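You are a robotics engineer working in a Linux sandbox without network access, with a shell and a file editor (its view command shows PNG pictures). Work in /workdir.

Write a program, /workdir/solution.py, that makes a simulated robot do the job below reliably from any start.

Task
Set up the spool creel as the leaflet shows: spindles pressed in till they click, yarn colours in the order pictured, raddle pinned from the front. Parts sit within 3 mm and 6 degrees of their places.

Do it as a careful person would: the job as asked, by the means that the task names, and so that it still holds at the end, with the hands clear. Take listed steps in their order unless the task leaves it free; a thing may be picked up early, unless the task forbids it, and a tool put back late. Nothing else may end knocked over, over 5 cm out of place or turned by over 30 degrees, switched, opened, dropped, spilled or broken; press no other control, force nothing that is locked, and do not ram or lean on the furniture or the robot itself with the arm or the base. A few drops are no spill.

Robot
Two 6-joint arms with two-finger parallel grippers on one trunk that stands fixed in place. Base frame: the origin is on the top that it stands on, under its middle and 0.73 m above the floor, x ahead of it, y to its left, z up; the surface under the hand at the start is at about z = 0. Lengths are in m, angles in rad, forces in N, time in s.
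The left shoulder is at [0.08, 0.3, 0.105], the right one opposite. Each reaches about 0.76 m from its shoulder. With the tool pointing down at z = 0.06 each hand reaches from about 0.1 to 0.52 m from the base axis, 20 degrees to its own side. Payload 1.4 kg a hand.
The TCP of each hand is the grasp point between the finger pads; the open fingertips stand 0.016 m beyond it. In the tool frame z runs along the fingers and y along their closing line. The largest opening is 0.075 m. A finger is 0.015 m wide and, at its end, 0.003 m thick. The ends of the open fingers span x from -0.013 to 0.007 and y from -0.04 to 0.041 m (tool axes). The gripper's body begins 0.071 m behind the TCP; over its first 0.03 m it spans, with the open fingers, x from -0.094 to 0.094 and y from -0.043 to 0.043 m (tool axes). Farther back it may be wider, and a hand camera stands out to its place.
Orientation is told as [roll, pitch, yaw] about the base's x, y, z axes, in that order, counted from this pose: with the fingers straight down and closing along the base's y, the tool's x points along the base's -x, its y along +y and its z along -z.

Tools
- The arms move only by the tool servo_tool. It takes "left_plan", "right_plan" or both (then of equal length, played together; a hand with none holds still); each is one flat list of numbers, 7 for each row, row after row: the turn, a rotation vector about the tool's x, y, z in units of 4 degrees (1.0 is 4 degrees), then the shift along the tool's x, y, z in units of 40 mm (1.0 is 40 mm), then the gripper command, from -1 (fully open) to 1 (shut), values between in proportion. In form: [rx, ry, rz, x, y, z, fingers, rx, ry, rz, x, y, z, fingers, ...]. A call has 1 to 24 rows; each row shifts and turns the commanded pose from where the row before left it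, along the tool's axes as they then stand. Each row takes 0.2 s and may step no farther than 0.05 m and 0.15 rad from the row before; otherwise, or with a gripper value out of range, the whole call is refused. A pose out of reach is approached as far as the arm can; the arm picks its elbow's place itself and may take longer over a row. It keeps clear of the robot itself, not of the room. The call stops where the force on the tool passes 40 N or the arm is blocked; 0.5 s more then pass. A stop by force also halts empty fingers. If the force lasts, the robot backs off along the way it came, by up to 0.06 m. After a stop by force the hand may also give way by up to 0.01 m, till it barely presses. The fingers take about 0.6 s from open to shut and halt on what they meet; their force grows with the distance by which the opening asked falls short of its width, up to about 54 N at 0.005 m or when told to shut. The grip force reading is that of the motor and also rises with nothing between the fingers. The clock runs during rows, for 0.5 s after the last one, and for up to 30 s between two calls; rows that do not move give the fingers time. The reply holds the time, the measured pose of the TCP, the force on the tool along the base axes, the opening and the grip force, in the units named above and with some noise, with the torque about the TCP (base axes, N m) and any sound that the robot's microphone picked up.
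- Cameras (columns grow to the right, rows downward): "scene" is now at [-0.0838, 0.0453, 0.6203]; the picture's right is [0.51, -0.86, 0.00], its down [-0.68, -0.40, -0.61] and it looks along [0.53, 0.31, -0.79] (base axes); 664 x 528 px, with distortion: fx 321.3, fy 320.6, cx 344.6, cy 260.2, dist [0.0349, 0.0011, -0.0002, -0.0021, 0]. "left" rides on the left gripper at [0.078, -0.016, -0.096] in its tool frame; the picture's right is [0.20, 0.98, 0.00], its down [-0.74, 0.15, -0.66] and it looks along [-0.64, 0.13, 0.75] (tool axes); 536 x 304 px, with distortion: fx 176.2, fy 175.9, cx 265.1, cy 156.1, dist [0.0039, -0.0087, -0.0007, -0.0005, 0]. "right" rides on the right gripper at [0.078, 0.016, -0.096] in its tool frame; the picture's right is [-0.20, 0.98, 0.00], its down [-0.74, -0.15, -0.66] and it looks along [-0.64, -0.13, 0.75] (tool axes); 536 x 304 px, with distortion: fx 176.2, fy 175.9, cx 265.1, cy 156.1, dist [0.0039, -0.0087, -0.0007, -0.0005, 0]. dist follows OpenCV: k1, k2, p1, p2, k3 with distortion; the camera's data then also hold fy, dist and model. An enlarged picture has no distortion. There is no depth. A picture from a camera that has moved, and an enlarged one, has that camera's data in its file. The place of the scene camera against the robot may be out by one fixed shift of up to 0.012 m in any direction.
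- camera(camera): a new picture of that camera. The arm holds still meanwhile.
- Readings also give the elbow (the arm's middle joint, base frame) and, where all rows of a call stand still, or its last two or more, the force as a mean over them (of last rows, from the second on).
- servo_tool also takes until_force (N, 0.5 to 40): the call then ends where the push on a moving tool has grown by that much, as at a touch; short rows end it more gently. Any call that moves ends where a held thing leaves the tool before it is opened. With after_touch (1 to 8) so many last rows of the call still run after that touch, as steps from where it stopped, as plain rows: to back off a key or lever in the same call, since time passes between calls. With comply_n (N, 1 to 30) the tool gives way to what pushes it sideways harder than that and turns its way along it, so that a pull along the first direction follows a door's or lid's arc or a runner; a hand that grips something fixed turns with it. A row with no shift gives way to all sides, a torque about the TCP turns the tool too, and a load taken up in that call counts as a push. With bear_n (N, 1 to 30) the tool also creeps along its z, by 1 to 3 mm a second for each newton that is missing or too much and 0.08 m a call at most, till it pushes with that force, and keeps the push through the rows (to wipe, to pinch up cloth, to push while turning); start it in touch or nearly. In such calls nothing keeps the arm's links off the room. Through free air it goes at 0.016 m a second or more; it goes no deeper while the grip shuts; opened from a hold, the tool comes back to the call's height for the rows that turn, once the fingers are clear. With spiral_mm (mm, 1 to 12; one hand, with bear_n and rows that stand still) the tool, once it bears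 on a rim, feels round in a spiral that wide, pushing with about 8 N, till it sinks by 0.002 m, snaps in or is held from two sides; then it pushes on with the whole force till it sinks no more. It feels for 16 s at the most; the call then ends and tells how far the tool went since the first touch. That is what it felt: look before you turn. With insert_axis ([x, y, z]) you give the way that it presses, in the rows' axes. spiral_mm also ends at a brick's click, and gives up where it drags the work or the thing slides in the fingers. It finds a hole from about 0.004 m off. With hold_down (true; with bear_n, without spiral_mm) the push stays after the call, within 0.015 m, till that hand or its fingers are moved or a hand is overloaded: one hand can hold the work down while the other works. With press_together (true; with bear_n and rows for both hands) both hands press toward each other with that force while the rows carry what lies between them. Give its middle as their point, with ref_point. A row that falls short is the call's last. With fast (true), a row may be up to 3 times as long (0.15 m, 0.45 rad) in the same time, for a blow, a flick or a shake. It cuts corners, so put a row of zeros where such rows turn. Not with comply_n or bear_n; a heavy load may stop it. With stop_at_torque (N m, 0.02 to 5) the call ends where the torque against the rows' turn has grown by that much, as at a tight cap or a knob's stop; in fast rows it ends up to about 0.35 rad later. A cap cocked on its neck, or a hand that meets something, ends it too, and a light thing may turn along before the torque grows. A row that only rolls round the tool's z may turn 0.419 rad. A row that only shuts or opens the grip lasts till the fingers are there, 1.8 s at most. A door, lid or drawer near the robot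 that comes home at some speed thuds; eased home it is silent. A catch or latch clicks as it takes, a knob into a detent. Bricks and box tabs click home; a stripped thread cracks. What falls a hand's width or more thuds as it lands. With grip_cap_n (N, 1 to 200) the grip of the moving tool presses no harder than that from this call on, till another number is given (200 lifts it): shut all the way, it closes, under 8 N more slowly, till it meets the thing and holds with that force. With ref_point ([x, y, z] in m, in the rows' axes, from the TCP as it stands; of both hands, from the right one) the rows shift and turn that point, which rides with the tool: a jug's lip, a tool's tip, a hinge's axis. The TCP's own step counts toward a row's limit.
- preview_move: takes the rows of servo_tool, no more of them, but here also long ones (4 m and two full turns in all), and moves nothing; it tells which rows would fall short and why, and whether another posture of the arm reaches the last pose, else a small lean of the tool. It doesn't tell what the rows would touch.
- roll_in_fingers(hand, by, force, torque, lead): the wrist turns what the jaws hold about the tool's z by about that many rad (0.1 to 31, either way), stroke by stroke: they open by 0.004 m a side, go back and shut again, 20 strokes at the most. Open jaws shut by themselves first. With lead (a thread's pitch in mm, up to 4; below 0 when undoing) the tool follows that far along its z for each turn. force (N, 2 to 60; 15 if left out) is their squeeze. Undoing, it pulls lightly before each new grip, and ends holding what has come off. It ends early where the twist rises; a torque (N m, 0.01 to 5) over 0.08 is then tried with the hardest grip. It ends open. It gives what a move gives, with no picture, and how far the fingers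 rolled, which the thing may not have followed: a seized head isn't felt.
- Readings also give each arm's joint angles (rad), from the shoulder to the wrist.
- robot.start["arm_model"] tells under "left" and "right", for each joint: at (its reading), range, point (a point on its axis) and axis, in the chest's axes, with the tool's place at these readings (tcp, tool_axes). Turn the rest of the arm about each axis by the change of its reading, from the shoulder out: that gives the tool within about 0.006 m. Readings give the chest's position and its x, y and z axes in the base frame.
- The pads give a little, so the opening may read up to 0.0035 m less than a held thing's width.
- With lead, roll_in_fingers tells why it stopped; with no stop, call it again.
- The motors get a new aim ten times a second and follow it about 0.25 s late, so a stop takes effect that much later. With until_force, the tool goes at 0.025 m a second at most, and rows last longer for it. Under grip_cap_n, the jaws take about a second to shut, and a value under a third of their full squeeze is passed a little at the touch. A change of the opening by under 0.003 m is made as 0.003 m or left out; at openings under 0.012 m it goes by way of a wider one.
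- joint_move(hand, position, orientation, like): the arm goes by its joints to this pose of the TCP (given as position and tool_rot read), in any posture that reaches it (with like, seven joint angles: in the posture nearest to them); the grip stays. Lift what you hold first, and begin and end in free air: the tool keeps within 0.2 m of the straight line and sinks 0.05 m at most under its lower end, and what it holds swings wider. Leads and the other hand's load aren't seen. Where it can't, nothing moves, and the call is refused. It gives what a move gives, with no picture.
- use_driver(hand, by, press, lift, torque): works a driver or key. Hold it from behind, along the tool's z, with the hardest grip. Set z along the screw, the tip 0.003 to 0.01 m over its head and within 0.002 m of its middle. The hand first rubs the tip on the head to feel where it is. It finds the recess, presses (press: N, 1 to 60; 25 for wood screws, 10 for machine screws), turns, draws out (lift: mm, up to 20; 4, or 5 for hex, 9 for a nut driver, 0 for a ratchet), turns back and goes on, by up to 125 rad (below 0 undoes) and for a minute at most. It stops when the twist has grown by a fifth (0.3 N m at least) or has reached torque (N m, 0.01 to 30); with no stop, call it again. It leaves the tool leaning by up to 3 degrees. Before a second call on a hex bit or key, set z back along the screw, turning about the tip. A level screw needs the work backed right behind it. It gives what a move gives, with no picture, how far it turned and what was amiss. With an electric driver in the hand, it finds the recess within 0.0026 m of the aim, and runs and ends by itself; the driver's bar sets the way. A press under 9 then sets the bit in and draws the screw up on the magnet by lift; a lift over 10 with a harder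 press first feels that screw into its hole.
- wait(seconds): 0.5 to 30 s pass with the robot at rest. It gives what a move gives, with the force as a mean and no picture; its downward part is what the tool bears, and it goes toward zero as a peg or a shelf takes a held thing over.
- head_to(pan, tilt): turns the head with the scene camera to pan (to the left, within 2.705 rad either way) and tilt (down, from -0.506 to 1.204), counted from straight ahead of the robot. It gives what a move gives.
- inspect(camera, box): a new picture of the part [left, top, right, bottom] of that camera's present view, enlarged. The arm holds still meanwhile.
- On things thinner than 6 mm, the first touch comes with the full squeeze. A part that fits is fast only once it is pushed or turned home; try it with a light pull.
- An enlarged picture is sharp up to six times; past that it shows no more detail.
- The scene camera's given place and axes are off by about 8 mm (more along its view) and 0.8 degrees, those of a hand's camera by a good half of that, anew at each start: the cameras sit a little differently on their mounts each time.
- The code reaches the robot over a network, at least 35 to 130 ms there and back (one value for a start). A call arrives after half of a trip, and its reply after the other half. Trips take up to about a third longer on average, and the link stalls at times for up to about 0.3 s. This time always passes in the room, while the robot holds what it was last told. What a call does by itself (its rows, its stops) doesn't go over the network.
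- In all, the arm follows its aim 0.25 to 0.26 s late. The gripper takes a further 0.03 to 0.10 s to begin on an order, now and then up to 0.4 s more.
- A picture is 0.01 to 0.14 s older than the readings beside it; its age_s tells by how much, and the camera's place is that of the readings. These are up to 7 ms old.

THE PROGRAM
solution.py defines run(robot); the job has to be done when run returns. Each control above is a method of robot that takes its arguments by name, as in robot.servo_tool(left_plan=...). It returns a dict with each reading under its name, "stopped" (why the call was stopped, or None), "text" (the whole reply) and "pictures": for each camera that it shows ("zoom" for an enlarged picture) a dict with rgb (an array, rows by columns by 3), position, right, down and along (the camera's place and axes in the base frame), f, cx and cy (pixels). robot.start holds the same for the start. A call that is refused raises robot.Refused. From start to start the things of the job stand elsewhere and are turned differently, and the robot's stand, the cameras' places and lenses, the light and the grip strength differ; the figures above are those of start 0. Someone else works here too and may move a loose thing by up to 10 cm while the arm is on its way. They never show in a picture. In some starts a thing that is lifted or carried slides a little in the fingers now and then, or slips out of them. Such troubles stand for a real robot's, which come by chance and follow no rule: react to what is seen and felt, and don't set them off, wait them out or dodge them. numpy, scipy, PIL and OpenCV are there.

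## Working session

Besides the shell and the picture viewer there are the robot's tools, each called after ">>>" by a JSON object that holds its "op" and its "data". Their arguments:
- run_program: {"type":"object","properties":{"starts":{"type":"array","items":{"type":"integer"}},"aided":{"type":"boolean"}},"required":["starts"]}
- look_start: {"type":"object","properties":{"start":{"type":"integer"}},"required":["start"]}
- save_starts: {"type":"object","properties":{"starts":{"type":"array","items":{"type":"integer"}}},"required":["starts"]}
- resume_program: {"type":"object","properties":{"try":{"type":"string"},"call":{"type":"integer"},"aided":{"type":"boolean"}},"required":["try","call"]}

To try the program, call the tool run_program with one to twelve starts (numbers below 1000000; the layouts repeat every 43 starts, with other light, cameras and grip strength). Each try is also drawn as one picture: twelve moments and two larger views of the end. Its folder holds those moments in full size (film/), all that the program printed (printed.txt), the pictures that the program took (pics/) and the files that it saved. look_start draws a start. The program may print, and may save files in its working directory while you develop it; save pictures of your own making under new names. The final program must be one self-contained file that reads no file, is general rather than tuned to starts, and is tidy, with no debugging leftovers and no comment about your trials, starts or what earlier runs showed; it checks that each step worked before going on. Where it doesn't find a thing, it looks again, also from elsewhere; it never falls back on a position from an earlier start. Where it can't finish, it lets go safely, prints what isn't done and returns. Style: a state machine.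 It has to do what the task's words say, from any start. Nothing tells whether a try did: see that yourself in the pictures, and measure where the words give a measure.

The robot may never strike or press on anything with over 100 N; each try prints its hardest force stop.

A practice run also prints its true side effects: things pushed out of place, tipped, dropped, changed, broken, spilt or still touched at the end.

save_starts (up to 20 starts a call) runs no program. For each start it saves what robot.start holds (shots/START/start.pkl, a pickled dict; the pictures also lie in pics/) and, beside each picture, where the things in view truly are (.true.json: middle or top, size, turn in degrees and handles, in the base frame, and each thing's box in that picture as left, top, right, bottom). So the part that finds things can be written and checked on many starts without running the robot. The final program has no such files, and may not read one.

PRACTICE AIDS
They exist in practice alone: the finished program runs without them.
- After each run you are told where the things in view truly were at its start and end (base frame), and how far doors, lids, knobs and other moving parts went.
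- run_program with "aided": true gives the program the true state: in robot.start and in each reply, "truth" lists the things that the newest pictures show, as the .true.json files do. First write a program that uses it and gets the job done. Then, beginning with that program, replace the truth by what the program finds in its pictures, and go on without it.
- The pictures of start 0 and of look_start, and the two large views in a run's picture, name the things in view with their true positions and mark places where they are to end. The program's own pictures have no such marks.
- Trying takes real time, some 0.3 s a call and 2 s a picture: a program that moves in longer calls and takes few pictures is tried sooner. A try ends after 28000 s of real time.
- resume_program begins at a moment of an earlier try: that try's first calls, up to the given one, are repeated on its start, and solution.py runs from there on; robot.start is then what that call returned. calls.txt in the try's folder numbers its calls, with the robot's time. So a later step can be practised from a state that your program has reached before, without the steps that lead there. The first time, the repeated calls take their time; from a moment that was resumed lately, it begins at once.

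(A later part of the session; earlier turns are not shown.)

```bash
cd /workdir; cat src/a_geom.py src/b_body.py src/c_vision.py
```

```text
import collections
import itertools

import cv2
import numpy as np
from scipy import ndimage
from scipy.spatial.transform import Rotation

EX, EY, EZ = np.eye(3)
DEG = np.pi / 180


# ----------------------------------------------------------------------------------------------
# Poses (4 x 4 matrices) and shapes
# ----------------------------------------------------------------------------------------------

def turn(vector):
    """Rotation matrix of a rotation vector."""
    return cv2.Rodrigues(np.array(vector, float))[0]


def turn_vector(matrix):
    return Rotation.from_matrix(matrix).as_rotvec()


def pose(position=(0, 0, 0), rotation=None):
    out = np.eye(4)
    out[:3, 3] = position
    if rotation is not None:
        out[:3, :3] = rotation
    return out


def flat_pose(x, y, yaw=0.0, z=0.0):
    return pose((x, y, z), turn(EZ * yaw))


def inverse(a):
    return pose(-a[:3, :3].T @ a[:3, 3], a[:3, :3].T)


def apply(a, points):
    return np.asarray(points, float) @ a[:3, :3].T + a[:3, 3]


def nudged(a, step):
    """Pose a, shifted by step[:3] and turned about its origin by step[3:], in the outer axes."""
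    return pose(a[:3, 3] + step[:3], turn(step[3:]) @ a[:3, :3])


def gap(a, b):
    """The step that nudges pose a onto pose b."""
    return np.r_[b[:3, 3] - a[:3, 3], turn_vector(b[:3, :3] @ a[:3, :3].T)]


def shifted(a, shift):
    return pose(a[:3, 3] + shift, a[:3, :3])


def norm(v, axis=None):
    return np.linalg.norm(v, axis=axis)


def unit(v):
    return v / np.maximum(np.linalg.norm(v, axis=-1, keepdims=True), 1e-12)


def angle_between(a, b):
    return float(np.arccos(np.clip(unit(a) @ unit(b), -1, 1)))


def yaw_of(a):
    return float(np.arctan2(a[1, 0], a[0, 0]))


def wrapped(angle, period=2 * np.pi):
    return (angle + period / 2) % period - period / 2


class Shape:
    """Boxes and rods along a thing's own axes, and the edges that a camera can see on it."""

    def __init__(self, spacing=0.002):
        self.spacing = spacing
        self.boxes, self.rods, self.barrels = [], [], []
        self.points, self.tangents = np.zeros((0, 3)), np.zeros((0, 3))
        self.facing = np.zeros((0, 3))
        self.low, self.high = np.full(3, np.inf), np.full(3, -np.inf)

    def _fill(self, low, high):
        self.low, self.high = np.minimum(self.low, low), np.maximum(self.high, high)

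    def _edge(self, points, tangents, facing=(0, 0, 0)):
        self.points = np.vstack([self.points, points])
        self.tangents = np.vstack([self.tangents, np.broadcast_to(tangents, points.shape)])
        self.facing = np.vstack([self.facing, np.broadcast_to(facing, points.shape)])
        return self

    def line(self, a, b, facing=(0, 0, 0)):
        a, b = np.array(a, float), np.array(b, float)
        count = int(np.clip(norm(b - a) / self.spacing, 2, 60))
        return self._edge(a + np.outer((np.arange(count) + 0.5) / count, b - a), unit(b - a), facing)

    def loop(self, corners, facing=(0, 0, 0)):
        for a, b in zip(corners, np.roll(corners, -1, 0)):
            self.line(a, b, facing)
        return self

    def ring(self, centre, axis, radius, facing=0):
        count = int(np.clip(2 * np.pi * radius / self.spacing, 16, 48))
        angles = np.arange(count)[:, None] * 2 * np.pi / count
        u, v = np.eye(3)[(axis + 1) % 3], np.eye(3)[(axis + 2) % 3]
        return self._edge(centre + radius * (np.cos(angles) * u + np.sin(angles) * v),
                          np.cos(angles) * v - np.sin(angles) * u, facing * np.eye(3)[axis])

    def prism(self, outline, axis, low, high):
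        """Edges of a flat outline, drawn out along an axis."""
        ends = [np.insert(np.array(outline, float), axis, level, 1) for level in (low, high)]
        for a, b in zip(*ends):
            self.line(a, b)
        return self.loop(ends[0]).loop(ends[1])

    def box(self, low, high, edges=True):
        low, high = np.array(low, float), np.array(high, float)
        self.boxes.append(((low + high) / 2, (high - low) / 2))
        self._fill(low, high)
        if edges:
            self.prism([low[:2], (high[0], low[1]), high[:2], (low[0], high[1])], 2, low[2], high[2])
        return self

    def rod(self, at, axis, low, high, radius, rims=(True, True), edges=True):
        a, b = (np.insert(np.array(at, float), axis, level) for level in (low, high))
        self.rods.append(((a + b) / 2, axis, radius, (high - low) / 2))
        self._fill(a - np.insert([radius] * 2, axis, 0), b + np.insert([radius] * 2, axis, 0))
        if edges:
            self.barrels.append((a, b, radius))
            for end, rim in zip((a, b), rims):
                if rim:
                    self.ring(end, axis, radius)
        return self

    def edges_from(self, eye):
        """Points and tangents of the edges, with the rods' outlines as seen from the eye."""
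        front = ((eye - self.points) * self.facing).sum(1) >= 0
        points, tangents = [self.points[front]], [self.tangents[front]]
        for a, b, radius in self.barrels:
            along = unit(b - a)
            across = eye - a - along * (along @ (eye - a))
            if norm(across) > 1.2 * radius:
                cosine = radius / norm(across)
                count = int(np.clip(norm(b - a) / self.spacing, 3, 40))
                spine = a + np.outer((np.arange(count) + 0.5) / count, b - a)
                for sign in (1, -1):
                    side = sign * np.sqrt(1 - cosine ** 2) * np.cross(along, unit(across))
                    points.append(spine + radius * (cosine * unit(across) + side))
                    tangents.append(np.tile(along, (count, 1)))
        return np.vstack(points), np.vstack(tangents)

    def first_hit(self, eye, points, grow=0.0):
        """How far along each line from the eye to a point the shape begins (1: at the point)."""
        way = points - eye
        way = np.where(np.abs(way) < 1e-9, 1e-9, way)
        best = np.full(len(points), np.inf)
        for centre, half in self.boxes:
            a, b = (centre - half - grow - eye) / way, (centre + half + grow - eye) / way
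            near, far = np.minimum(a, b).max(1), np.maximum(a, b).min(1)
            best = np.where((near < far) & (far > 0), np.minimum(best, near), best)
        for centre, axis, radius, half in self.rods:
            flat = [i for i in range(3) if i != axis]
            start, d = (eye - centre)[flat], way[:, flat]
            square, middle = (d * d).sum(1), -(d @ start)
            root = middle ** 2 - square * (start @ start - (radius + grow) ** 2)
            reach = np.sqrt(np.maximum(root, 0))
            a, b = ((centre[axis] + s * (half + grow) - eye[axis]) / way[:, axis] for s in (-1, 1))
            near = np.maximum((middle - reach) / square, np.minimum(a, b))
            far = np.minimum((middle + reach) / square, np.maximum(a, b))
            best = np.where((root > 0) & (near < far) & (far > 0), np.minimum(best, near), best)
        return best

    def distance(self, points):
        """Signed distance of points from the shape."""
        best = np.full(len(points), np.inf)
        beyond = [np.abs(points - centre) - half for centre, half in self.boxes]
        for centre, axis, radius, half in self.rods:
            d = points - centre
            beyond.append(np.c_[norm(np.delete(d, axis, 1), 1) - radius, np.abs(d[:, axis]) - half])
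        for d in beyond:
            best = np.minimum(best, norm(np.maximum(d, 0), 1) + np.minimum(d.max(1), 0))
        return best

    def corners(self):
        """Corners of the box round the whole shape."""
        return np.array(list(itertools.product(*zip(self.low, self.high))))

    def lowest(self, placed):
        """Height of the lowest point when the shape has that pose."""
        up = placed[2, :3]
        return placed[2, 3] + min([up @ centre - np.abs(up) @ half for centre, half in self.boxes]
                                  + [up @ centre - abs(up[axis]) * half - radius * norm(np.delete(up, axis))
                                     for centre, axis, radius, half in self.rods])

    def skin(self, spacing):
        """Points spread over the surface."""
        ticks = [np.linspace(a, b, int((b - a) / 0.001) + 1) for a, b in zip(self.low, self.high)]
        grid = np.stack(np.meshgrid(*ticks), -1).reshape(-1, 3)
        points = np.vstack([self.points, grid[np.abs(self.distance(grid)) < 0.0005]])
        return points[np.unique(np.round(points / spacing), axis=0, return_index=True)[1]]


# ----------------------------------------------------------------------------------------------
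# The arms: kinematics and bodies. Joint angles count from the upper arm upright, the rest level.
# ----------------------------------------------------------------------------------------------

JOINT_AXES = (2, 1, 1, 1, 2, 0)
JOINT_PLACES = np.array([(0, 0, 0), (0.02, 0, 0.105), (0, 0, 0.264), (0.245, 0, 0.06), (0.074, 0, 0), (0, 0, 0)])
JOINT_LOW = np.array([-2.58, -1.536, -1.25, -1.536, -1.536, -2.059])
JOINT_HIGH = np.array([2.58, 2.059, 1.483, 1.536, 1.536, 2.059])
FLANGE = pose((0.166, 0, -0.044), turn(EY * np.pi / 2))
WIDEST = 0.075
FINGERTIP = 0.016


def link_poses(q):
    """Poses of the six links in the arm's base frame, the last one being the tool's. q: (..., 6)."""
    q = np.asarray(q, float)
    poses = []
    for j, axis in enumerate(JOINT_AXES):
        step = np.zeros(q.shape[:-1] + (4, 4)) + pose(JOINT_PLACES[j])
        u, v = (axis + 1) % 3, (axis + 2) % 3
        step[..., u, u] = step[..., v, v] = np.cos(q[..., j])
        step[..., v, u], step[..., u, v] = np.sin(q[..., j]), -np.sin(q[..., j])
        poses.append(poses[-1] @ step if poses else step)
    poses[-1] = poses[-1] @ FLANGE
    return np.stack(poses, -3)


def tool_pose(q):
    return link_poses(q)[..., -1, :, :]


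def joints_for(tools):
    """Joint angles for tool poses in the arm's base frame; not a number where out of reach."""
    wrist = tools @ inverse(FLANGE)
    x, y, z = np.moveaxis(wrist[..., :3, 3], -1, 0)
    swing = np.arctan2(y, x)
    cosine, sine = np.cos(swing)[..., None], np.sin(swing)[..., None]
    ahead = cosine * wrist[..., 0, :3] + sine * wrist[..., 1, :3]
    aside = cosine * wrist[..., 1, :3] - sine * wrist[..., 0, :3]
    pitch = wrapped(np.arctan2(-wrist[..., 2, 0], ahead[..., 0]) - np.pi / 2) + np.pi / 2
    out = np.hypot(x, y) - JOINT_PLACES[1, 0] - JOINT_PLACES[4, 0] * np.cos(pitch)
    up = z - JOINT_PLACES[1, 2] + JOINT_PLACES[4, 0] * np.sin(pitch)
    upper, fore, span = JOINT_PLACES[2, 2], norm(JOINT_PLACES[3]), np.hypot(out, up)
    with np.errstate(invalid="ignore"):
        shoulder = np.arctan2(out, up) - np.arccos((span ** 2 + upper ** 2 - fore ** 2) / (2 * span * upper))
        elbow = np.arccos((span ** 2 - upper ** 2 - fore ** 2) / (2 * upper * fore))
    elbow = elbow - np.arctan2(JOINT_PLACES[3, 0], JOINT_PLACES[3, 2])
    return np.stack([swing, shoulder, elbow, pitch - shoulder - elbow, np.arcsin(np.clip(aside[..., 0], -1, 1)),
                     np.arctan2(-aside[..., 2], aside[..., 1])], -1)


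def joint_room(q):
    """Angle left to the nearest joint limit; below zero where the pose is out of reach."""
    return np.nan_to_num(np.minimum(q - JOINT_LOW, JOINT_HIGH - q).min(-1), nan=-1.0)


def finger_section(z):
    """Thickness of a finger, and the x of its slanted edge, at a z of the tool's frame."""
    return (np.interp(z, (-0.058, -0.028, -0.008, 0.016), (0.024, 0.014, 0.007, 0.003)),
            np.interp(z, (-0.05, -0.035, 0.016), (-0.095, -0.055, -0.008)))


def finger_balls(opening):
    """Balls (x, y, z, radius) that fill both fingers."""
    balls = []
    for z in (0.0135, 0.009, 0.004, -0.0015, -0.008, -0.016, -0.026, -0.038, -0.05):
        thickness, slant = finger_section(z)
        radius = max(thickness / 2, 0.0025)
        first, last = 0.007 - radius, slant + radius
        for x in np.linspace(first, last, int((first - last) / (1.7 * radius)) + 2):
            balls += [(x, side * (opening + thickness) / 2, z, radius) for side in (1, -1)]
    return np.array(balls)


def hand_balls(camera):
    """Balls that fill the gripper's body and its camera."""
    body = [(x, y, -0.07, 0.018) for x in (-0.08, -0.056, -0.031, -0.007) for y in (-0.028, 0, 0.028)]
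    motor = [(-0.044, 0, z, 0.034) for z in (-0.11, -0.14, -0.17)]
    seat = np.array(camera) + (0.005, 0, -0.016)
    return np.array(body + motor + [(*seat, 0.023), (0.048, seat[1], -0.107, 0.012), (0.02, seat[1], -0.1, 0.012)])


def gripper_shape(opening):
    """What the gripper hides from its camera."""
    shape = Shape().box((-0.094, -0.043, -0.083), (0.007, 0.043, -0.052), False)
    for side in (1, -1):
        for front, back in itertools.pairwise((0.016, 0.01, 0.003, -0.005, -0.014, -0.025, -0.038, -0.052)):
            thickness, slant = finger_section(back)
            inner, outer = sorted((side * opening / 2, side * (opening / 2 + thickness)))
            shape.box((slant, inner, back), (0.007, outer, front), False)
    return shape


def finger_edges(opening):
    """The edges of the fingers that the hand's camera sees."""
    shape = Shape()
    for side in (1, -1):
        def at(x, y, z):
            return x, side * (opening / 2 + y), z
        shape.line(at(0.007, 0.0003, 0.016), at(0.007, 0.0025, 0.016))
        shape.line(at(0.007, 0.0028, 0.014), at(0.007, 0.006, -0.004))
        shape.line(at(0.007, 0.00715, -0.01), at(0.007, 0.0197, -0.04))
        shape.line(at(-0.0121, 0, 0.012), at(-0.0462, 0.0018, -0.028), (0, -side, 0))
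    return shape


LINKS = [
    Shape().rod((0, 0), 2, 0, 0.085, 0.036).rod((0.02, 0.105), 1, -0.037, 0.037, 0.034),
    Shape().box((-0.028, -0.03, 0.02), (0.028, 0.03, 0.25)).rod((0, 0.264), 1, -0.042, 0.042, 0.036),
    Shape().box((0, -0.042, 0), (0.09, 0.042, 0.085)).box((0.09, -0.025, 0.035), (0.275, 0.025, 0.085)),
    Shape().rod((0.074, 0), 2, 0.02, 0.085, 0.032).box((0, -0.035, -0.02), (0.06, 0.035, 0.06)),
    Shape().rod((0, 0), 0, -0.035, 0.04, 0.032),
    Shape().box((-0.094, -0.043, -0.083), (0.007, 0.043, -0.05)).rod((-0.044, 0), 2, -0.175, -0.083, 0.031)
    .box((-0.05, -0.045, -0.05), (0.007, 0.045, FINGERTIP)).box((0, -0.035, -0.13), (0.102, 0.035, -0.094)),
]
LINK_BALLS = {
    1: np.array([(0, 0, z, 0.038) for z in (0.09, 0.135, 0.18, 0.225)] + [(0, 0, 0.264, 0.052)]),
    2: np.array([(0.03, 0, 0.05, 0.055)] + [(x, 0, 0.06, 0.036) for x in (0.1, 0.15, 0.2)] + [(0.245, 0, 0.06, 0.045)]),
    3: np.array([(0.04, 0, 0.045, 0.042), (0.074, 0, 0.055, 0.042)]),
}


# ----------------------------------------------------------------------------------------------
# Pictures, and fitting the edges of known shapes to them
# ----------------------------------------------------------------------------------------------

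def camera_pose(picture):
    axes = np.array([picture["right"], picture["down"], picture["along"]], float).T
    return pose(picture["position"], Rotation.from_matrix(axes).as_matrix())


class View:
    """A picture without distortion, and eye, the pose of its camera."""

    def __init__(self, rgb, f, centre, eye):
        self.rgb, self.f, self.centre, self.eye = np.ascontiguousarray(rgb), f, np.array(centre), eye
        self.size = np.array(self.rgb.shape[1::-1])
        self.smooth = cv2.GaussianBlur(self.rgb.astype(np.float32), (0, 0), 0.7)

    def pixels(self, local):
        return local[..., :2] / np.maximum(local[..., 2:], 1e-3) * self.f + self.centre

    def project(self, points):
        return self.pixels(apply(inverse(self.eye), points))

    def inside(self, pixels, border=3):
        return ((pixels > border) & (pixels < self.size - 1 - border)).all(-1)

    def rays(self, pixels):
        flat = (np.asarray(pixels, float) - self.centre) / self.f
        return np.concatenate([flat, np.ones_like(flat[..., :1])], -1) @ self.eye[:3, :3].T

    def on_level(self, pixels, z):
        rays = self.rays(pixels)
        return self.eye[:3, 3] + rays * (z - self.eye[2, 3]) / np.minimum(rays[..., 2:], -1e-3)

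    def sample(self, pixels, image=None):
        """Values of the image at an array of pixels of any shape."""
        image = self.smooth if image is None else image
        flat = pixels.reshape(-1, 2).astype(np.float32)
        grid = np.pad(flat, ((0, 512 - len(flat) % 512), (0, 0))).reshape(-1, 512, 2)
        values = cv2.remap(image, grid, None, cv2.INTER_LINEAR, borderMode=cv2.BORDER_REPLICATE)
        return values.reshape(-1, *image.shape[2:])[:len(flat)].reshape(pixels.shape[:-1] + image.shape[2:])


def visible_edges(view, shape, placed, hiders=(), most=260):
    """Edge points and tangents that show in the view. Poses are given in the camera's frame."""
    eye = inverse(placed)[:3, 3]
    points, tangents = shape.edges_from(eye)
    local = apply(placed, points)
    keep = (local[:, 2] > 0.02) & (view is None or view.inside(view.pixels(local)))
    keep &= norm(np.cross(tangents, unit(points - eye)), 1) > 0.15
    points, tangents, local = points[keep], tangents[keep], local[keep]
    keep = shape.first_hit(eye, points, -0.0002) > 1 - 0.0008 / norm(local, 1)
    for other, other_placed, grow in hiders:
        back = inverse(other_placed)
        keep &= other.first_hit(back[:3, 3], apply(back, local), grow) > 1 - 0.004 / norm(local, 1)
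    chosen = np.flatnonzero(keep)
    if len(chosen) > most:
        chosen = chosen[np.linspace(0, len(chosen) - 1, most).astype(int)]
    return points[chosen], tangents[chosen]


def edge_normals(view, placed, points, tangents):
    pixels = view.pixels(apply(placed, points))
    along = unit(view.pixels(apply(placed, points + 1e-4 * tangents)) - pixels)
    return pixels, along[:, ::-1] * (1, -1)


def edge_candidates(view, pixels, normals, reach, count=3):
    """Offsets along the normals of the clearest edges within reach, and how clear each is (0..1)."""
    steps = np.arange(-reach - 2, reach + 3)
    aside = np.array([-1.5, 0, 1.5])[:, None, None, None] * (normals[:, ::-1] * (1, -1))[:, None]
    where = pixels[:, None] + steps[:, None] * normals[:, None]
    colours = view.sample(where + aside).mean(0)
    level = (colours[:, 3:-1] + colours[:, 1:-3]).mean(2) / 2 + 50
    slope = norm(colours[:, 2:] - colours[:, :-2], 2)
    before, middle, after = slope[:, :-2], slope[:, 1:-1], slope[:, 2:]
    peaks = np.where((middle > before) & (middle >= after) & view.inside(where[:, 2:-2], 1), middle / level, 0)
    offsets = steps[2:-2] + 0.5 * (before - after) / np.minimum(before - 2 * middle + after, -1e-6)
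    order = np.argsort(-peaks, 1)[:, :count]
    clear = np.clip((np.take_along_axis(peaks, order, 1) - 0.03) / 0.12, 0, 1)
    return np.take_along_axis(offsets, order, 1), clear


class Fit:
    """Finds the parameters at which the edges of shapes lie on the edges in pictures.

    scene(x) lists (view, shape, the shape's pose in the camera's frame, hiders) for parameters x,
    which are expected about zero with the given covariance.
    """

    def __init__(self, scene, covariance, start=None):
        self.scene, self.prior = scene, np.linalg.inv(covariance)
        self.x = np.zeros(len(covariance)) if start is None else np.array(start, float)
        self.covariance, self.information = covariance, np.zeros_like(covariance)
        self.support, self.counts = [], []

    def _measure(self, reach):
        terms = self.scene(self.x)
        moved = [self.scene(self.x + 1e-5 * e) for e in np.eye(len(self.x))]
        found = []
        for k, (view, shape, placed, hiders) in enumerate(terms):
            points, tangents = visible_edges(view, shape, placed, hiders)
            pixels, normals = edge_normals(view, placed, points, tangents)
            slopes = [((view.pixels(apply(m[k][2], points)) - pixels) * normals).sum(1) / 1e-5 for m in moved]
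            found.append((np.array(slopes).T, *edge_candidates(view, pixels, normals, reach)))
        self.counts = [len(f[0]) for f in found]
        return [np.vstack(part) for part in zip(*found)]

    def _best_step(self, slopes, offsets, clear, widths, step):
        for width in widths:
            misses = offsets - (slopes @ step)[:, None]
            weights = clear * np.exp(-0.5 * (misses / width) ** 2)
            weights /= weights.sum(1, keepdims=True) + 0.3
            noise = 4 * max(width, 1.0) ** 2
            information = slopes.T @ (weights.sum(1)[:, None] * slopes) / noise
            pull = slopes.T @ (weights * offsets).sum(1) / noise - self.prior @ self.x
            step = np.linalg.solve(information + self.prior, pull)
        misses = offsets - (slopes @ step)[:, None]
        hits = (clear * np.exp(-0.5 * (misses / 1.2) ** 2)).max(1)
        score = hits.sum() - 0.5 * (self.x + step) @ self.prior @ (self.x + step)
        return score, step, information, hits

    def run(self, reach=12, tries=12):
        """Fits within so many pixels of the start, from several first guesses; returns itself."""
        random = np.random.default_rng(0)
        for stage, now in enumerate((reach, max(4, reach // 3), 3)):
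            slopes, offsets, clear = self._measure(int(now))
            if not len(slopes):
                self.support = [0.0] * len(self.counts)
                return self
            zero = np.zeros(len(self.x))
            results = [self._best_step(slopes, offsets, clear, np.geomspace(now / 2, 0.8, 8), zero)]
            for _ in range(tries if stage == 0 else 0):
                guess = random.multivariate_normal(zero, self.covariance)
                guess *= min(1, 0.5 * now / (np.std(slopes @ guess) + 1e-9))
                results.append(self._best_step(slopes, offsets, clear, np.geomspace(max(now / 4, 1), 0.8, 8), guess))
            self.score, step, self.information, hits = max(results, key=lambda r: r[0])
            self.x = self.x + step
        self.covariance = np.linalg.inv(self.information + self.prior)
        self.support = [float(h.mean()) if len(h) else 0.0 for h in np.split(hits, np.cumsum(self.counts)[:-1])]
        return self
```

```bash
cd /workdir; cat src/d_kit.py src/e_robot.py
```

```text
# ----------------------------------------------------------------------------------------------
# The kit. A part's origin is the end that goes in first, and its z points out of its seat.
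# ----------------------------------------------------------------------------------------------

PAD = np.array([-0.003, 0, 0.003])
DOWN = np.diag([-1.0, 1.0, -1.0])
Grasp = collections.namedtuple("Grasp", "tool width cost")


def grasps(width, heights, tilts, azimuth=0, along=(0,), pad=PAD):
    """Tool poses in a part's frame. heights maps where the pads may sit to what that costs."""
    found = []
    for (height, cost), tilt, y in itertools.product(heights.items(), tilts, along):
        rotation = turn(EZ * azimuth * DEG) @ turn(-EY * tilt * DEG) @ DOWN
        found.append(Grasp(pose((0, y, height), rotation) @ pose(-np.array(pad)), width, cost))
    return found


class Kind:
    """A sort of thing.

    tints are the colours that it shows, turns tells how many turns about its z look alike, tips by which
    angles (about x, about y) it is tipped when it rests on a level, and grain how finely it is searched for.
    """

    def __init__(self, name, shape, tints, turns=1, tips=((0, 0),), grain=0.005):
        self.name, self.shape, self.tints, self.round, self.grain = name, shape, np.array(tints), turns > 2, grain
        self.turns = np.array([flat_pose(0, 0, 2 * np.pi * k / turns) for k in range(turns)])
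        self.corners = shape.corners()
        self.middle = self.corners.mean(0)
        inner = np.random.default_rng(0).uniform(shape.low, shape.high, (3000, 3))
        self.core = inner[shape.distance(inner) < -0.0015][:60]
        tipped = [pose(rotation=turn(np.r_[tip, 0] * DEG)) for tip in tips]
        self.rests = [shifted(rest, -EZ * shape.lowest(rest)) for rest in tipped]
        self.slots = []

    def alike(self, a, b, within):
        """Tells whether two poses look the same."""
        return norm((a @ self.turns - b) @ np.c_[self.corners, np.ones(8)].T, 1).max(1).min() < within


class Part(Kind):
    """A sort of thing that is to be put into a seat.

    On the way there its feet meet mouths at these heights over the seat, a taper as long as lead
    guides them in, stir is how widely it feels for them, and pushes are the forces that seat it.
    """

    def __init__(self, name, shape, tints, turns, tips, grain, holds, mouths, lead, stir, pushes, squeeze=200, feet=((0, 0, 0),)):
        super().__init__(name, shape, tints, turns, tips, grain)
        self.mouths, self.lead, self.pushes, self.squeeze = mouths, lead, pushes, squeeze
        self.stir, self.feet = np.array(stir), np.array(feet, float)
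        skin = shape.skin(0.009)
        self.balls = np.c_[skin, np.full(len(skin), 0.001)]
        hand = np.vstack([hand_balls((0.078, y, -0.096)) for y in (0.016, -0.016)])
        self.grasps = [g for g in holds if (shape.distance(apply(g.tool, hand[:, :3])) - hand[:, 3]).min() > 0.004]


class Thing:
    """A thing in the room. It follows its base, the thing that it sits in."""

    def __init__(self, kind, placed):
        self.kind, self.local, self.base, self.colour, self.home = kind, placed, None, None, False

    @property
    def pose(self):
        return self.base.pose @ self.local if self.base else self.local

    @pose.setter
    def pose(self, placed):
        self.local = inverse(self.base.pose) @ placed if self.base else placed

    def sit_in(self, base):
        placed, self.base = self.pose, base
        self.pose = placed

    @property
    def pivot(self):
        """The point of its own that it turns about when it gives."""
        return np.zeros(3) if self.home else self.kind.middle

    @property
    def name(self):
        return f"{self.colour} {self.kind.name}" if self.colour else self.kind.name

    @property
    def middle(self):
        return apply(self.pose, self.kind.middle)

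    def corners(self):
        return apply(self.pose, self.kind.corners)


def socket(shape, x, y, z, half_x, half_y):
    return shape.loop(np.array([(x + a * half_x, y + b * half_y, z) for a, b in ((1, 1), (-1, 1), (-1, -1), (1, -1))]), EZ)


def board_shape():
    shape = Shape().box((-0.087, -0.17, 0), (0.087, 0.17, BOARD_TOP))
    for x, y in HOLES:
        shape.ring((x, y, BOARD_TOP), 2, 0.0041, 1)
    for x, y in SOCKETS:
        socket(shape, x, y, BOARD_TOP, 0.0092, 0.0072)
    return shape


def holder_shape():
    shape = Shape().box((-0.0219, -0.0523, 0), (0.0219, 0.0523, 0.0177))
    for y in (0.0325, -0.0325):
        socket(shape, 0, y, 0.0177, 0.01, 0.008)
    return shape


def rests_shape():
    shape = Shape()
    for y, side in itertools.product((0.09, -0.09), (1, -1)):
        near, far = sorted((side * 0.006, side * 0.0148))
        shape.box((near, y - 0.0118, 0), (far, y + 0.0118, 0.0171))
    return shape


def leaflet_shape():
    shape = Shape(0.004).box((0, -0.2105, 0), (0.03, 0.2105, 0.302), False)
    shape.loop([(0, -0.2105, 0), (0, 0.2105, 0), (0, 0.2105, 0.302), (0, -0.2105, 0.302)])
    for y in (-0.101, 0, 0.101):
        shape.line((0, y, 0.0075), (0, y, 0.271))
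    for z in (0.1395, 0.271):
        shape.line((0, -0.2, z), (0, 0.2, z))
    return shape.loop(on_leaflet(np.array([(1, 1), (-1, 1), (-1, -1), (1, -1)]) * (0.087, 0.17)))


def on_leaflet(points):
    """Where the leaflet's view from above shows points of the base."""
    return (0, -0.1514, 0.0655) + 0.267 * np.c_[np.zeros(len(points)), points[:, ::-1]]


def spindle_shape():
    shape = Shape().rod((0, 0), 2, 0, 0.0143, 0.004, (False, False)).rod((0, 0), 2, 0.0143, 0.0252, 0.0119)
    return shape.rod((0, 0), 2, 0.0252, 0.103, 0.004, (False, False)).rod((0, 0), 2, 0.103, 0.106, 0.002, edges=False)


def spool_shape():
    shape = Shape().rod((0, 0), 2, 0.002, 0.066, 0.0218).rod((0, 0), 2, 0, 0.068, 0.007, edges=False)
    return shape.ring((0, 0, 0.068), 2, 0.0046, 1).ring((0, 0, 0), 2, 0.0046, -1)


def post_shape():
    shape = Shape().box((-0.009, -0.007, 0.0016), (0.009, 0.007, 0.016)).box((-0.007, -0.005, 0), (0.007, 0.005, 0.002), False)
    shape.box((-0.01475, -0.01175, 0.016), (0.01475, 0.01175, 0.0617), False)
    half = [(0.01475, 0.016), (0.01475, 0.0856), (0.00555, 0.0856), (0.00555, 0.0617)]
    shape.prism(half + [(-x, z) for x, z in half[::-1]], 1, -0.01175, 0.01175)
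    for side in (1, -1):
        near, far = sorted((side * 0.00555, side * 0.01475))
        shape.box((near, -0.01175, 0.0617), (far, 0.01175, 0.0856), False)
        shape.ring((side * 0.015, 0, POST_EYE), 0, 0.0035, side)
    return shape


def raddle_shape():
    shape = Shape().box((-0.0049, -0.1222, 0), (0.0049, 0.1222, 0.009), False).box((-0.0049, -0.15, 0.009), (0.0049, 0.15, 0.0294), False)
    half = [(0.1222, 0), (0.1222, 0.009), (0.1499, 0.009), (0.1499, 0.0294)]
    shape.prism(half + [(-y, z) for y, z in half[::-1]], 0, -0.0049, 0.0049)
    for end in (1, -1):
        for side in (1, -1):
            shape.ring((side * 0.005, end * 0.135, RADDLE_EYE), 0, 0.0038, side)
        for y in (0.025, 0.05, 0.075, 0.1):
            shape.rod((0, end * y), 2, 0.0294, 0.049, 0.0019, (False, False))
    return shape


def pin_shape():
    shape = Shape(0.001).rod((0, 0), 2, 0.0025, 0.0348, 0.003, (False, False)).rod((0, 0), 2, 0.0378, 0.048, 0.0079)
    shape.rod((0, 0), 2, 0, 0.0025, 0.0016, edges=False).rod((0, 0), 2, 0.0348, 0.051, 0.0049, edges=False)
    return shape.ring((0, 0, 0), 2, 0.0016).ring((0, 0, 0.051), 2, 0.0049)


BOARD_TOP = 0.024
POST_EYE = 0.073
RADDLE_EYE = 0.0191
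HOLES = np.array([(0.058, 0.125), (0, 0.075), (0.058, 0.025), (0, -0.025), (0.058, -0.075), (0, -0.125)])
SOCKETS = np.array([(-0.062, 0.135), (-0.062, -0.135)])

# Tints are redness, blueness and lightness: logarithms of ratios, counted from the table's colour.
PAPER, PALE_WOOD = (-0.22, 0.4, 0.4), (-0.12, 0.19, 0.15)
YARNS = {"blue": (-0.5, 1.0, -1.05), "orange": (0.36, -0.5, 0), "cream": (-0.14, 0.26, 0.05), "green": (-0.43, -0.3, -0.55),
         "yellow": (0.06, -0.8, 0), "red": (1.03, 0.46, -0.9), "pink": (0.36, 0.57, -0.2), "purple": (0.32, 0.92, -0.9)}

BOARD = Kind("base", board_shape(), [(0.01, -0.03, 0.27)], grain=0.009)
LEAFLET = Kind("leaflet", leaflet_shape(), [PAPER], 1, [(0, 30)], 0.009)
RACK = Kind("spindle rack", Shape().box((-0.015, -0.09, 0), (0.015, 0.09, 0.0177)), [PALE_WOOD], 2)
HOLDER = Kind("post holder", holder_shape(), [PALE_WOOD], 2)
BLOCK = Kind("pin block", Shape().box((-0.0124, -0.0449, 0), (0.0124, 0.0449, 0.0396)), [PALE_WOOD])
RESTS = Kind("raddle rests", rests_shape(), [(-0.09, 0.13, -0.2)], 2, grain=0.004)

SPINDLE = Part("spindle", spindle_shape(), [(-0.2, 0.38, -0.9), (-0.08, 0.21, 0)], 24, [(0, 95.8)], 0.004,
               grasps(0.008, {0.058: 0, 0.07: 0.15, 0.085: 0.4, 0.097: 0.8}, range(0, 76, 15))
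               + grasps(0.008, {0.05: 1.5, 0.062: 1.5}, (-60, -50), pad=(0.002, 0, 0.011))
               + grasps(0.008, {0.05: 2}, (75, 90), pad=(0, 0, 0.01)),
               mouths=(0.014,), lead=0.001, stir=(0.0018, 0.0018, 0), pushes=(14, 22, 29, 34))
SPOOL = Part("spool", spool_shape(), list(YARNS.values()), 24, [(0, 0), (0, 90)], 0.005,
             grasps(0.044, {0.04: 0, 0.052: 0.1}, range(-30, 76, 15)) + grasps(0.044, {0.04: 0.6}, (-60, -45, 90)),
             mouths=(0.08,), lead=0.003, stir=(0.0015, 0.0015, 0), pushes=(3,), squeeze=25)
POST = Part("post", post_shape(), [(0.24, -0.1, -0.7), (0.11, 0.08, -0.4)], 2, [(0, 0), (0, 90), (90, 0)], 0.004,
            grasps(0.024, {0.048: 0}, range(-60, 76, 15)) + grasps(0.03, {0.055: 0, 0.075: 0.15}, range(-60, 76, 15), 90)
            + grasps(0.024, {0.048: 0.4}, (-60, -50, 60, 70, 90), pad=(0, 0, 0.008))
            + grasps(0.03, {0.055: 0.4, 0.072: 0.5}, (-60, -50, 60, 70, 90), 90, pad=(0, 0, 0.009)),
            mouths=(0.016,), lead=0.002, stir=(0.0015, 0.0015, 0), pushes=(12,))
RADDLE = Part("raddle", raddle_shape(), [(-0.1, 0.13, 0.2)], 2, [(0, 0), (0, 90)], 0.006,
              grasps(0.01, {0.02: 0}, range(-45, 46, 15), 90, (0, 0.037, -0.037, 0.062, -0.062)),
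              mouths=(0.0236, 0.009), lead=0.002, stir=(0.0015, 0.002, 0.01), pushes=(8,), feet=((0, 0.135, 0), (0, -0.135, 0)))
PIN = Part("pin", pin_shape(), [(0.65, 0.33, -0.2)], 24, [(0, 82.1)], 0.003,
           grasps(0.016, {0.0505: 0, 0.0525: 0.3, 0.055: 0.8}, range(-60, 31, 10)) + grasps(0.016, {0.048: 0, 0.051: 0.5}, range(60, 121, 10)),
           mouths=(0.0348,), lead=0.0015, stir=(0.0015, 0.0015, 0), pushes=(4, 8))

LEAFLET.rests[0][2, 3] = 0.002
LEAFLET.core[:, 0] = 0.002
FIXTURES = {BOARD: 1, LEAFLET: 1, HOLDER: 1, BLOCK: 1, RACK: 2, RESTS: 1}
PARTS = {POST: 2, SPINDLE: 6, PIN: 2, RADDLE: 1, SPOOL: len(YARNS)}
RACK.slots = [(SPINDLE, pose((0, y, 0.004))) for y in (0.07, 0, -0.07)]
HOLDER.slots = [(POST, pose((0, y, 0.002))) for y in (0.0325, -0.0325)]
BLOCK.slots = [(PIN, pose((0.0207, y, 0.028), turn(-EY * 92 * DEG))) for y in (0.027, -0.027)]
RESTS.slots = [(RADDLE, pose((0, 0, 0.002)))]


# ----------------------------------------------------------------------------------------------
# The robot: cameras and arms that learn how far they truly lie from their readings
# ----------------------------------------------------------------------------------------------

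class Setback(Exception):
    """A step did not work out; the job looks again and tries anew."""


class Lost(Setback):
    """A thing is not where it was thought to be."""

    def __init__(self, thing):
        super().__init__(f"the {thing.name} is not where it was")
        self.thing = thing


class Camera:
    """A camera whose true pose hangs on a vector of errors, kept by a Kalman filter."""

    def __init__(self, robot, name, spreads):
        self.robot, self.name, self.held = robot, name, None
        self.errors = np.zeros(len(spreads))
        self.covariance = self.first_covariance = np.diag(np.square(spreads))
        picture = robot.start["pictures"][name]
        self.f, self.centre = picture["f"], np.array([picture["cx"], picture["cy"]])
        self.size = np.array(picture["rgb"].shape[1::-1])

    def eye(self, errors=None):
        raise NotImplementedError

    def slopes(self):
        here = self.eye()
        return np.array([gap(here, self.eye(self.errors + 1e-6 * e)) / 1e-6 for e in np.eye(len(self.errors))]).T

    def spread(self):
        slopes = self.slopes()
        return slopes @ self.covariance @ slopes.T

    def learn(self, step, covariance, slopes=None):
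        """Takes in that the camera lies a step from where it was thought, known to that covariance."""
        slopes = self.slopes() if slopes is None else slopes
        before = slopes @ self.covariance @ slopes.T
        gain = self.covariance @ slopes.T @ np.linalg.inv(before)
        self.errors = self.errors + gain @ step
        self.covariance = self.covariance - gain @ (before - covariance) @ gain.T

    def pixels(self, points):
        local = apply(inverse(self.eye()), points)
        return local[:, :2] / np.maximum(local[:, 2:], 0.02) * self.f + self.centre

    def picture(self, low=None, high=None):
        """An enlarged picture of the pixels from low to high, or of the whole view."""
        low, high = (np.zeros(2), self.size) if low is None else np.clip([low, high], 0, self.size)
        half = self.size / 2 * np.clip(np.max((high - low) / self.size), 1 / 6, 1)
        middle = np.clip((low + high) / 2, half, self.size - half)
        box = [int(round(v)) for v in (*(middle - half), *(middle + half))]
        picture = self.robot.inspect(camera=self.name, box=box)["pictures"]["zoom"]
        return View(picture["rgb"], picture["f"], (picture["cx"], picture["cy"]), self.eye())

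    def mosaic(self, count):
        """The whole view, put together from count by count enlarged pictures of matched brightness."""
        whole = self.picture()
        rgb = cv2.resize(whole.rgb, None, fx=count, fy=count)
        f, centre = whole.f * count, (whole.centre + 0.5) * count - 0.5
        for corner in np.array(list(itertools.product(range(count), repeat=2))):
            tile = self.picture(corner * self.size / count - 4, (corner + 1) * self.size / count + 4)
            onto = np.c_[np.eye(2) * f / tile.f, centre - tile.centre * f / tile.f]
            piece = cv2.warpAffine(tile.rgb, onto, rgb.shape[1::-1], borderMode=cv2.BORDER_REPLICATE)
            covered = cv2.warpAffine(np.ones(tile.rgb.shape[:2], np.uint8), onto, rgb.shape[1::-1], flags=cv2.INTER_NEAREST) > 0
            rgb[covered] = np.minimum(piece[covered] * (rgb[covered].mean(0) / piece[covered].mean(0)), 255)
        return View(rgb, f, centre, self.eye())

    def picture_of(self, points, border=0.05):
        pixels = self.pixels(points)
        return self.picture(pixels.min(0) - border * self.f, pixels.max(0) + border * self.f)


class Head(Camera):
    def __init__(self, robot):
        super().__init__(robot, "scene", [0.008] * 3 + [0.8 * DEG] * 3)
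        self.told = camera_pose(robot.start["pictures"]["scene"])
        self.pan, self.tilt = robot.start["head pan, tilt"]

    def eye(self, errors=None):
        return self.told @ nudged(np.eye(4), self.errors if errors is None else errors)

    def turn_to(self, pan, tilt):
        self.robot.head_to(pan=float(pan), tilt=float(tilt))
        self.told = camera_pose(self.robot.camera(camera="scene")["pictures"]["scene"])
        self.covariance = self.covariance + np.diag([0.006 ** 2] * 3 + [0.005 ** 2] * 3) * abs(pan - self.pan)
        self.pan, self.tilt = pan, tilt


class Arm(Camera):
    """An arm with its hand camera. Joint angles q are as read; poses are the true ones."""

    BASE, OFFSET, GAIN, SAG, PLAY, MOUNT = (slice(k, k + 6) for k in range(0, 36, 6))
    PLAY_SPREAD = np.array([0.004, 0.003, 0.003, 0.004, 0.005, 0.005])
    USUAL = np.array([0, 0.3, 0, 1.0, 0, 0])
    STICKING = np.array([0.0013, 0.0035, 0.0028, 0.011, 0.007, 0.009])
    STIFFNESS = np.array([200, 400, 400, 22, 14, 11])

    def __init__(self, robot, side):
        super().__init__(robot, side, np.r_[0.011, 0.011, 0.003, 0.003, 0.003, 0.01, [0.04] * 6, [0.015] * 6,
                                            1e-6, 0.02, 0.02, 0.02, 0.01, 1e-6, self.PLAY_SPREAD, [0.004] * 3, [0.007] * 3])
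        self.sign = 1 if side == "left" else -1
        self.stand = pose((0.06, 0.3 * self.sign, 0))
        self.q = self.grip = None
        self.clicked = self.calibrated = False
        self.trouble = collections.Counter()
        self.take(robot.start)
        self.aim, self.asked = self.q, min(self.opening, WIDEST)
        self.mount = inverse(self.stand @ self.read) @ camera_pose(robot.start["pictures"][side])
        self.balls = hand_balls(self.mount[:3, 3])

    def take(self, reply):
        """Keeps a reply's readings. The play in each joint is the less known the farther it has turned."""
        rotation = Rotation.from_euler("xyz", reply[self.name + "_tool_rot"]).as_matrix() @ DOWN
        self.read = inverse(self.stand) @ pose(reply[self.name + "_position"], rotation)
        self.opening, self.force = reply[self.name + "_opening"], np.array(reply[self.name + "_contact_force"])
        before, self.q = self.q, joints_for(self.read)
        if before is not None:
            kept = np.ones(len(self.errors))
            kept[self.PLAY] = np.exp(-np.abs(self.q - before) / 0.3 - 0.02)
            self.errors = self.errors * kept
            self.covariance = self.covariance * np.outer(kept, kept)
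            self.covariance[self.PLAY, self.PLAY] += np.diag((1 - kept[self.PLAY] ** 2) * self.PLAY_SPREAD ** 2)

    @property
    def load(self):
        return self.held and (self.held.kind, self.grip)

    def bend(self, q, errors):
        """How far the joints truly are from the readings q."""
        pitches = np.cumsum(q[..., 1:4], -1)
        levers = np.stack([0.9 * np.sin(pitches[..., 0]), 0.6 * np.cos(pitches[..., 1] - 0.2), 0.2 * np.cos(pitches[..., 2])], -1)
        load = np.zeros(q.shape)
        load[..., 1:4] = np.cumsum(levers[..., ::-1], -1)[..., ::-1]
        load[..., 4] = np.sin(q[..., 4])
        return errors[self.OFFSET] + errors[self.PLAY] + errors[self.GAIN] * (q - self.USUAL) + errors[self.SAG] * load

    def links(self, q=None, errors=None):
        q, errors = self.q if q is None else q, self.errors if errors is None else errors
        return nudged(self.stand, errors[self.BASE]) @ link_poses(q + self.bend(q, errors))

    def tool(self, q=None, errors=None):
        return self.links(q, errors)[..., -1, :, :]

    def seat(self, errors=None):
        """The camera's pose in the tool's frame."""
        return nudged(self.mount, (self.errors if errors is None else errors)[self.MOUNT])

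    def eye(self, errors=None):
        return self.tool(errors=errors) @ self.seat(errors)

    def joints(self, tools):
        """The readings at which the tool truly has these poses."""
        true = joints_for(inverse(nudged(self.stand, self.errors[self.BASE])) @ tools)
        q = true
        for _ in range(3):
            q = true - self.bend(q, self.errors)
        return q

    def fit_fingers(self, view):
        """Finds how the camera sits on the hand from the fingers in its picture."""
        edges, seat = finger_edges(self.opening), self.seat()
        fit = Fit(lambda x: [(view, edges, inverse(nudged(seat, x)), ())], self.covariance[self.MOUNT, self.MOUNT]).run(30, 40)
        if fit.support[0] > 0.7:
            self.learn(fit.x, fit.covariance, np.eye(len(self.errors))[self.MOUNT])
        return fit.support[0] > 0.7

    def play(self, path, opening=None, free=True, **options):
        """Aims the joints along a path and returns the reply. free tells that the hand touches nothing."""
        self.asked = self.asked if opening is None else float(np.clip(opening, 0, WIDEST))
        if joint_room(np.array(path)).min() < -0.04:
            raise Setback("the hand can't reach that far")
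        for first in range(0, len(path), 24):
            rows, last = [], tool_pose(self.aim)
            for aim in tool_pose(path[first:first + 24]):
                step = inverse(last) @ aim
                spin = turn_vector(step[:3, :3])
                scale = min(1, 0.149 / max(norm(spin), 1e-9), 0.0495 / max(norm(step[:3, 3]), 1e-9))
                rows += [*(scale * spin / (4 * DEG)), *(scale * step[:3, 3] / 0.04), 1 - 2 * self.asked / WIDEST]
                last = last @ pose(scale * step[:3, 3], turn(scale * spin))
            reply = self.robot.servo_tool(**{self.name + "_plan": [float(v) for v in rows]}, **options)
            self.take(reply)
            self.clicked |= "snap" in reply["text"] or "click" in reply["text"]
            self.aim = self.q if reply["stopped"] else joints_for(last)
            trace_call(self, path, options, reply)  #DEV
            if reply["stopped"]:
                break
        if free:
            self.aim = (self.aim + self.q + np.clip(self.aim - self.q, -self.STICKING, self.STICKING)) / 2
        else:
            self.covariance[self.PLAY, self.PLAY] += np.diag(self.PLAY_SPREAD ** 2)
        if self.held:
            self.held.pose = self.tool() @ self.grip
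        return reply

    def led(self, path):
        """The aims at which the sticking joints follow a path."""
        leads, lead = [], np.clip(self.aim - self.q, -self.STICKING, self.STICKING)
        for move in np.diff(np.vstack([self.q, path]), axis=0):
            lead = lead + (np.sign(move) * self.STICKING - lead) * np.tanh(np.abs(move) / self.STICKING)
            leads.append(lead)
        return path + np.array(leads)

    def sweep(self, *goals, opening=None):
        """Moves through free air, straight in the joints and easing into each goal."""
        for goal in goals:
            note('   sweep', self.name[0], self.q, '->', goal)  #DEV
            fine = tool_pose(np.linspace(self.q, goal, 21))
            steps = np.array([gap(a, b) for a, b in itertools.pairwise(fine)])
            count = int(30 * max(norm(steps[:, :3], 1).max() / 0.044, norm(steps[:, 3:], 1).max() / 0.14)) + 2
            shares = np.minimum(np.arange(1, count + 3)[:, None] / count, 1)
            reply = self.play(self.led(self.q + (3 * shares ** 2 - 2 * shares ** 3) * (goal - self.q)), opening)
            if reply["stopped"] or norm(gap(self.read, tool_pose(goal))[:3]) > 0.025:
                raise Setback("the arm was stopped on its way")

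    def slide(self, goal, stride=0.01, **options):
        """Moves the tool along a straight line to a pose."""
        start = self.tool()
        step = gap(start, goal)
        count = int(max(norm(step[:3]) / stride, norm(step[3:]) / (5 * stride))) + 1
        shares = np.minimum(np.arange(1, count + 2) / count, 1)
        return self.play(self.led(self.joints(np.array([nudged(start, share * step) for share in shares]))), **options)

    def levers(self, point):
        """How each joint shifts and turns a point of the tool."""
        here, *moved = self.tool(self.q + 1e-5 * np.vstack([np.zeros(6), np.eye(6)])) @ pose(point)
        return np.array([gap(here, there) for there in moved]) / 1e-5

    def steer(self, point, steps, shifts, **options):
        """Takes a point of the tool through small steps and shifts from where it is.

        The wrist is soft and sticks, so it takes part in the steps alone; the three stiff joints make the shifts.
        """
        levers = self.levers(point)
        path = self.q + np.linalg.solve(levers.T, np.transpose(steps)).T
        path[:, :3] += np.linalg.solve(levers[:3, :3].T, np.transpose(shifts)).T
        return self.play(self.led(path), comply_n=30, **options)

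    def settle(self, goal, point=(0, 0, 0), within=0.0007, lean=0.015, calls=5, **options):
        """Brings the tool to a pose, judged at one of its points."""
        for left in range(calls, 0, -1):
            miss = gap(self.tool() @ pose(point), goal @ pose(point))
            askew = norm(miss[3:]) > lean and left > calls / 2
            if norm(miss[:3]) < within and not askew:
                return
            if norm(miss[:3]) > 0.006 or norm(miss[3:]) > 0.05:
                reply = self.slide(goal, **options)
            else:
                reply = self.steer(point, [miss * askew] * 2, [miss[:3] * (not askew)] * 2, **options)
            if reply["stopped"]:
                raise Setback("the hand met something")

    def bear(self, goal, point, force):
        """Aims beyond a pose, so that a point of the tool pushes there with a force."""
        aim = self.joints(goal) + self.levers(point)[:, :3] @ force / self.STIFFNESS
        return self.play(self.aim + np.outer((0.35, 0.7, 1, 1), aim - self.aim), free=False)

    def set_fingers(self, opening, **options):
        return self.play([self.aim] * 3, opening, **options)
```

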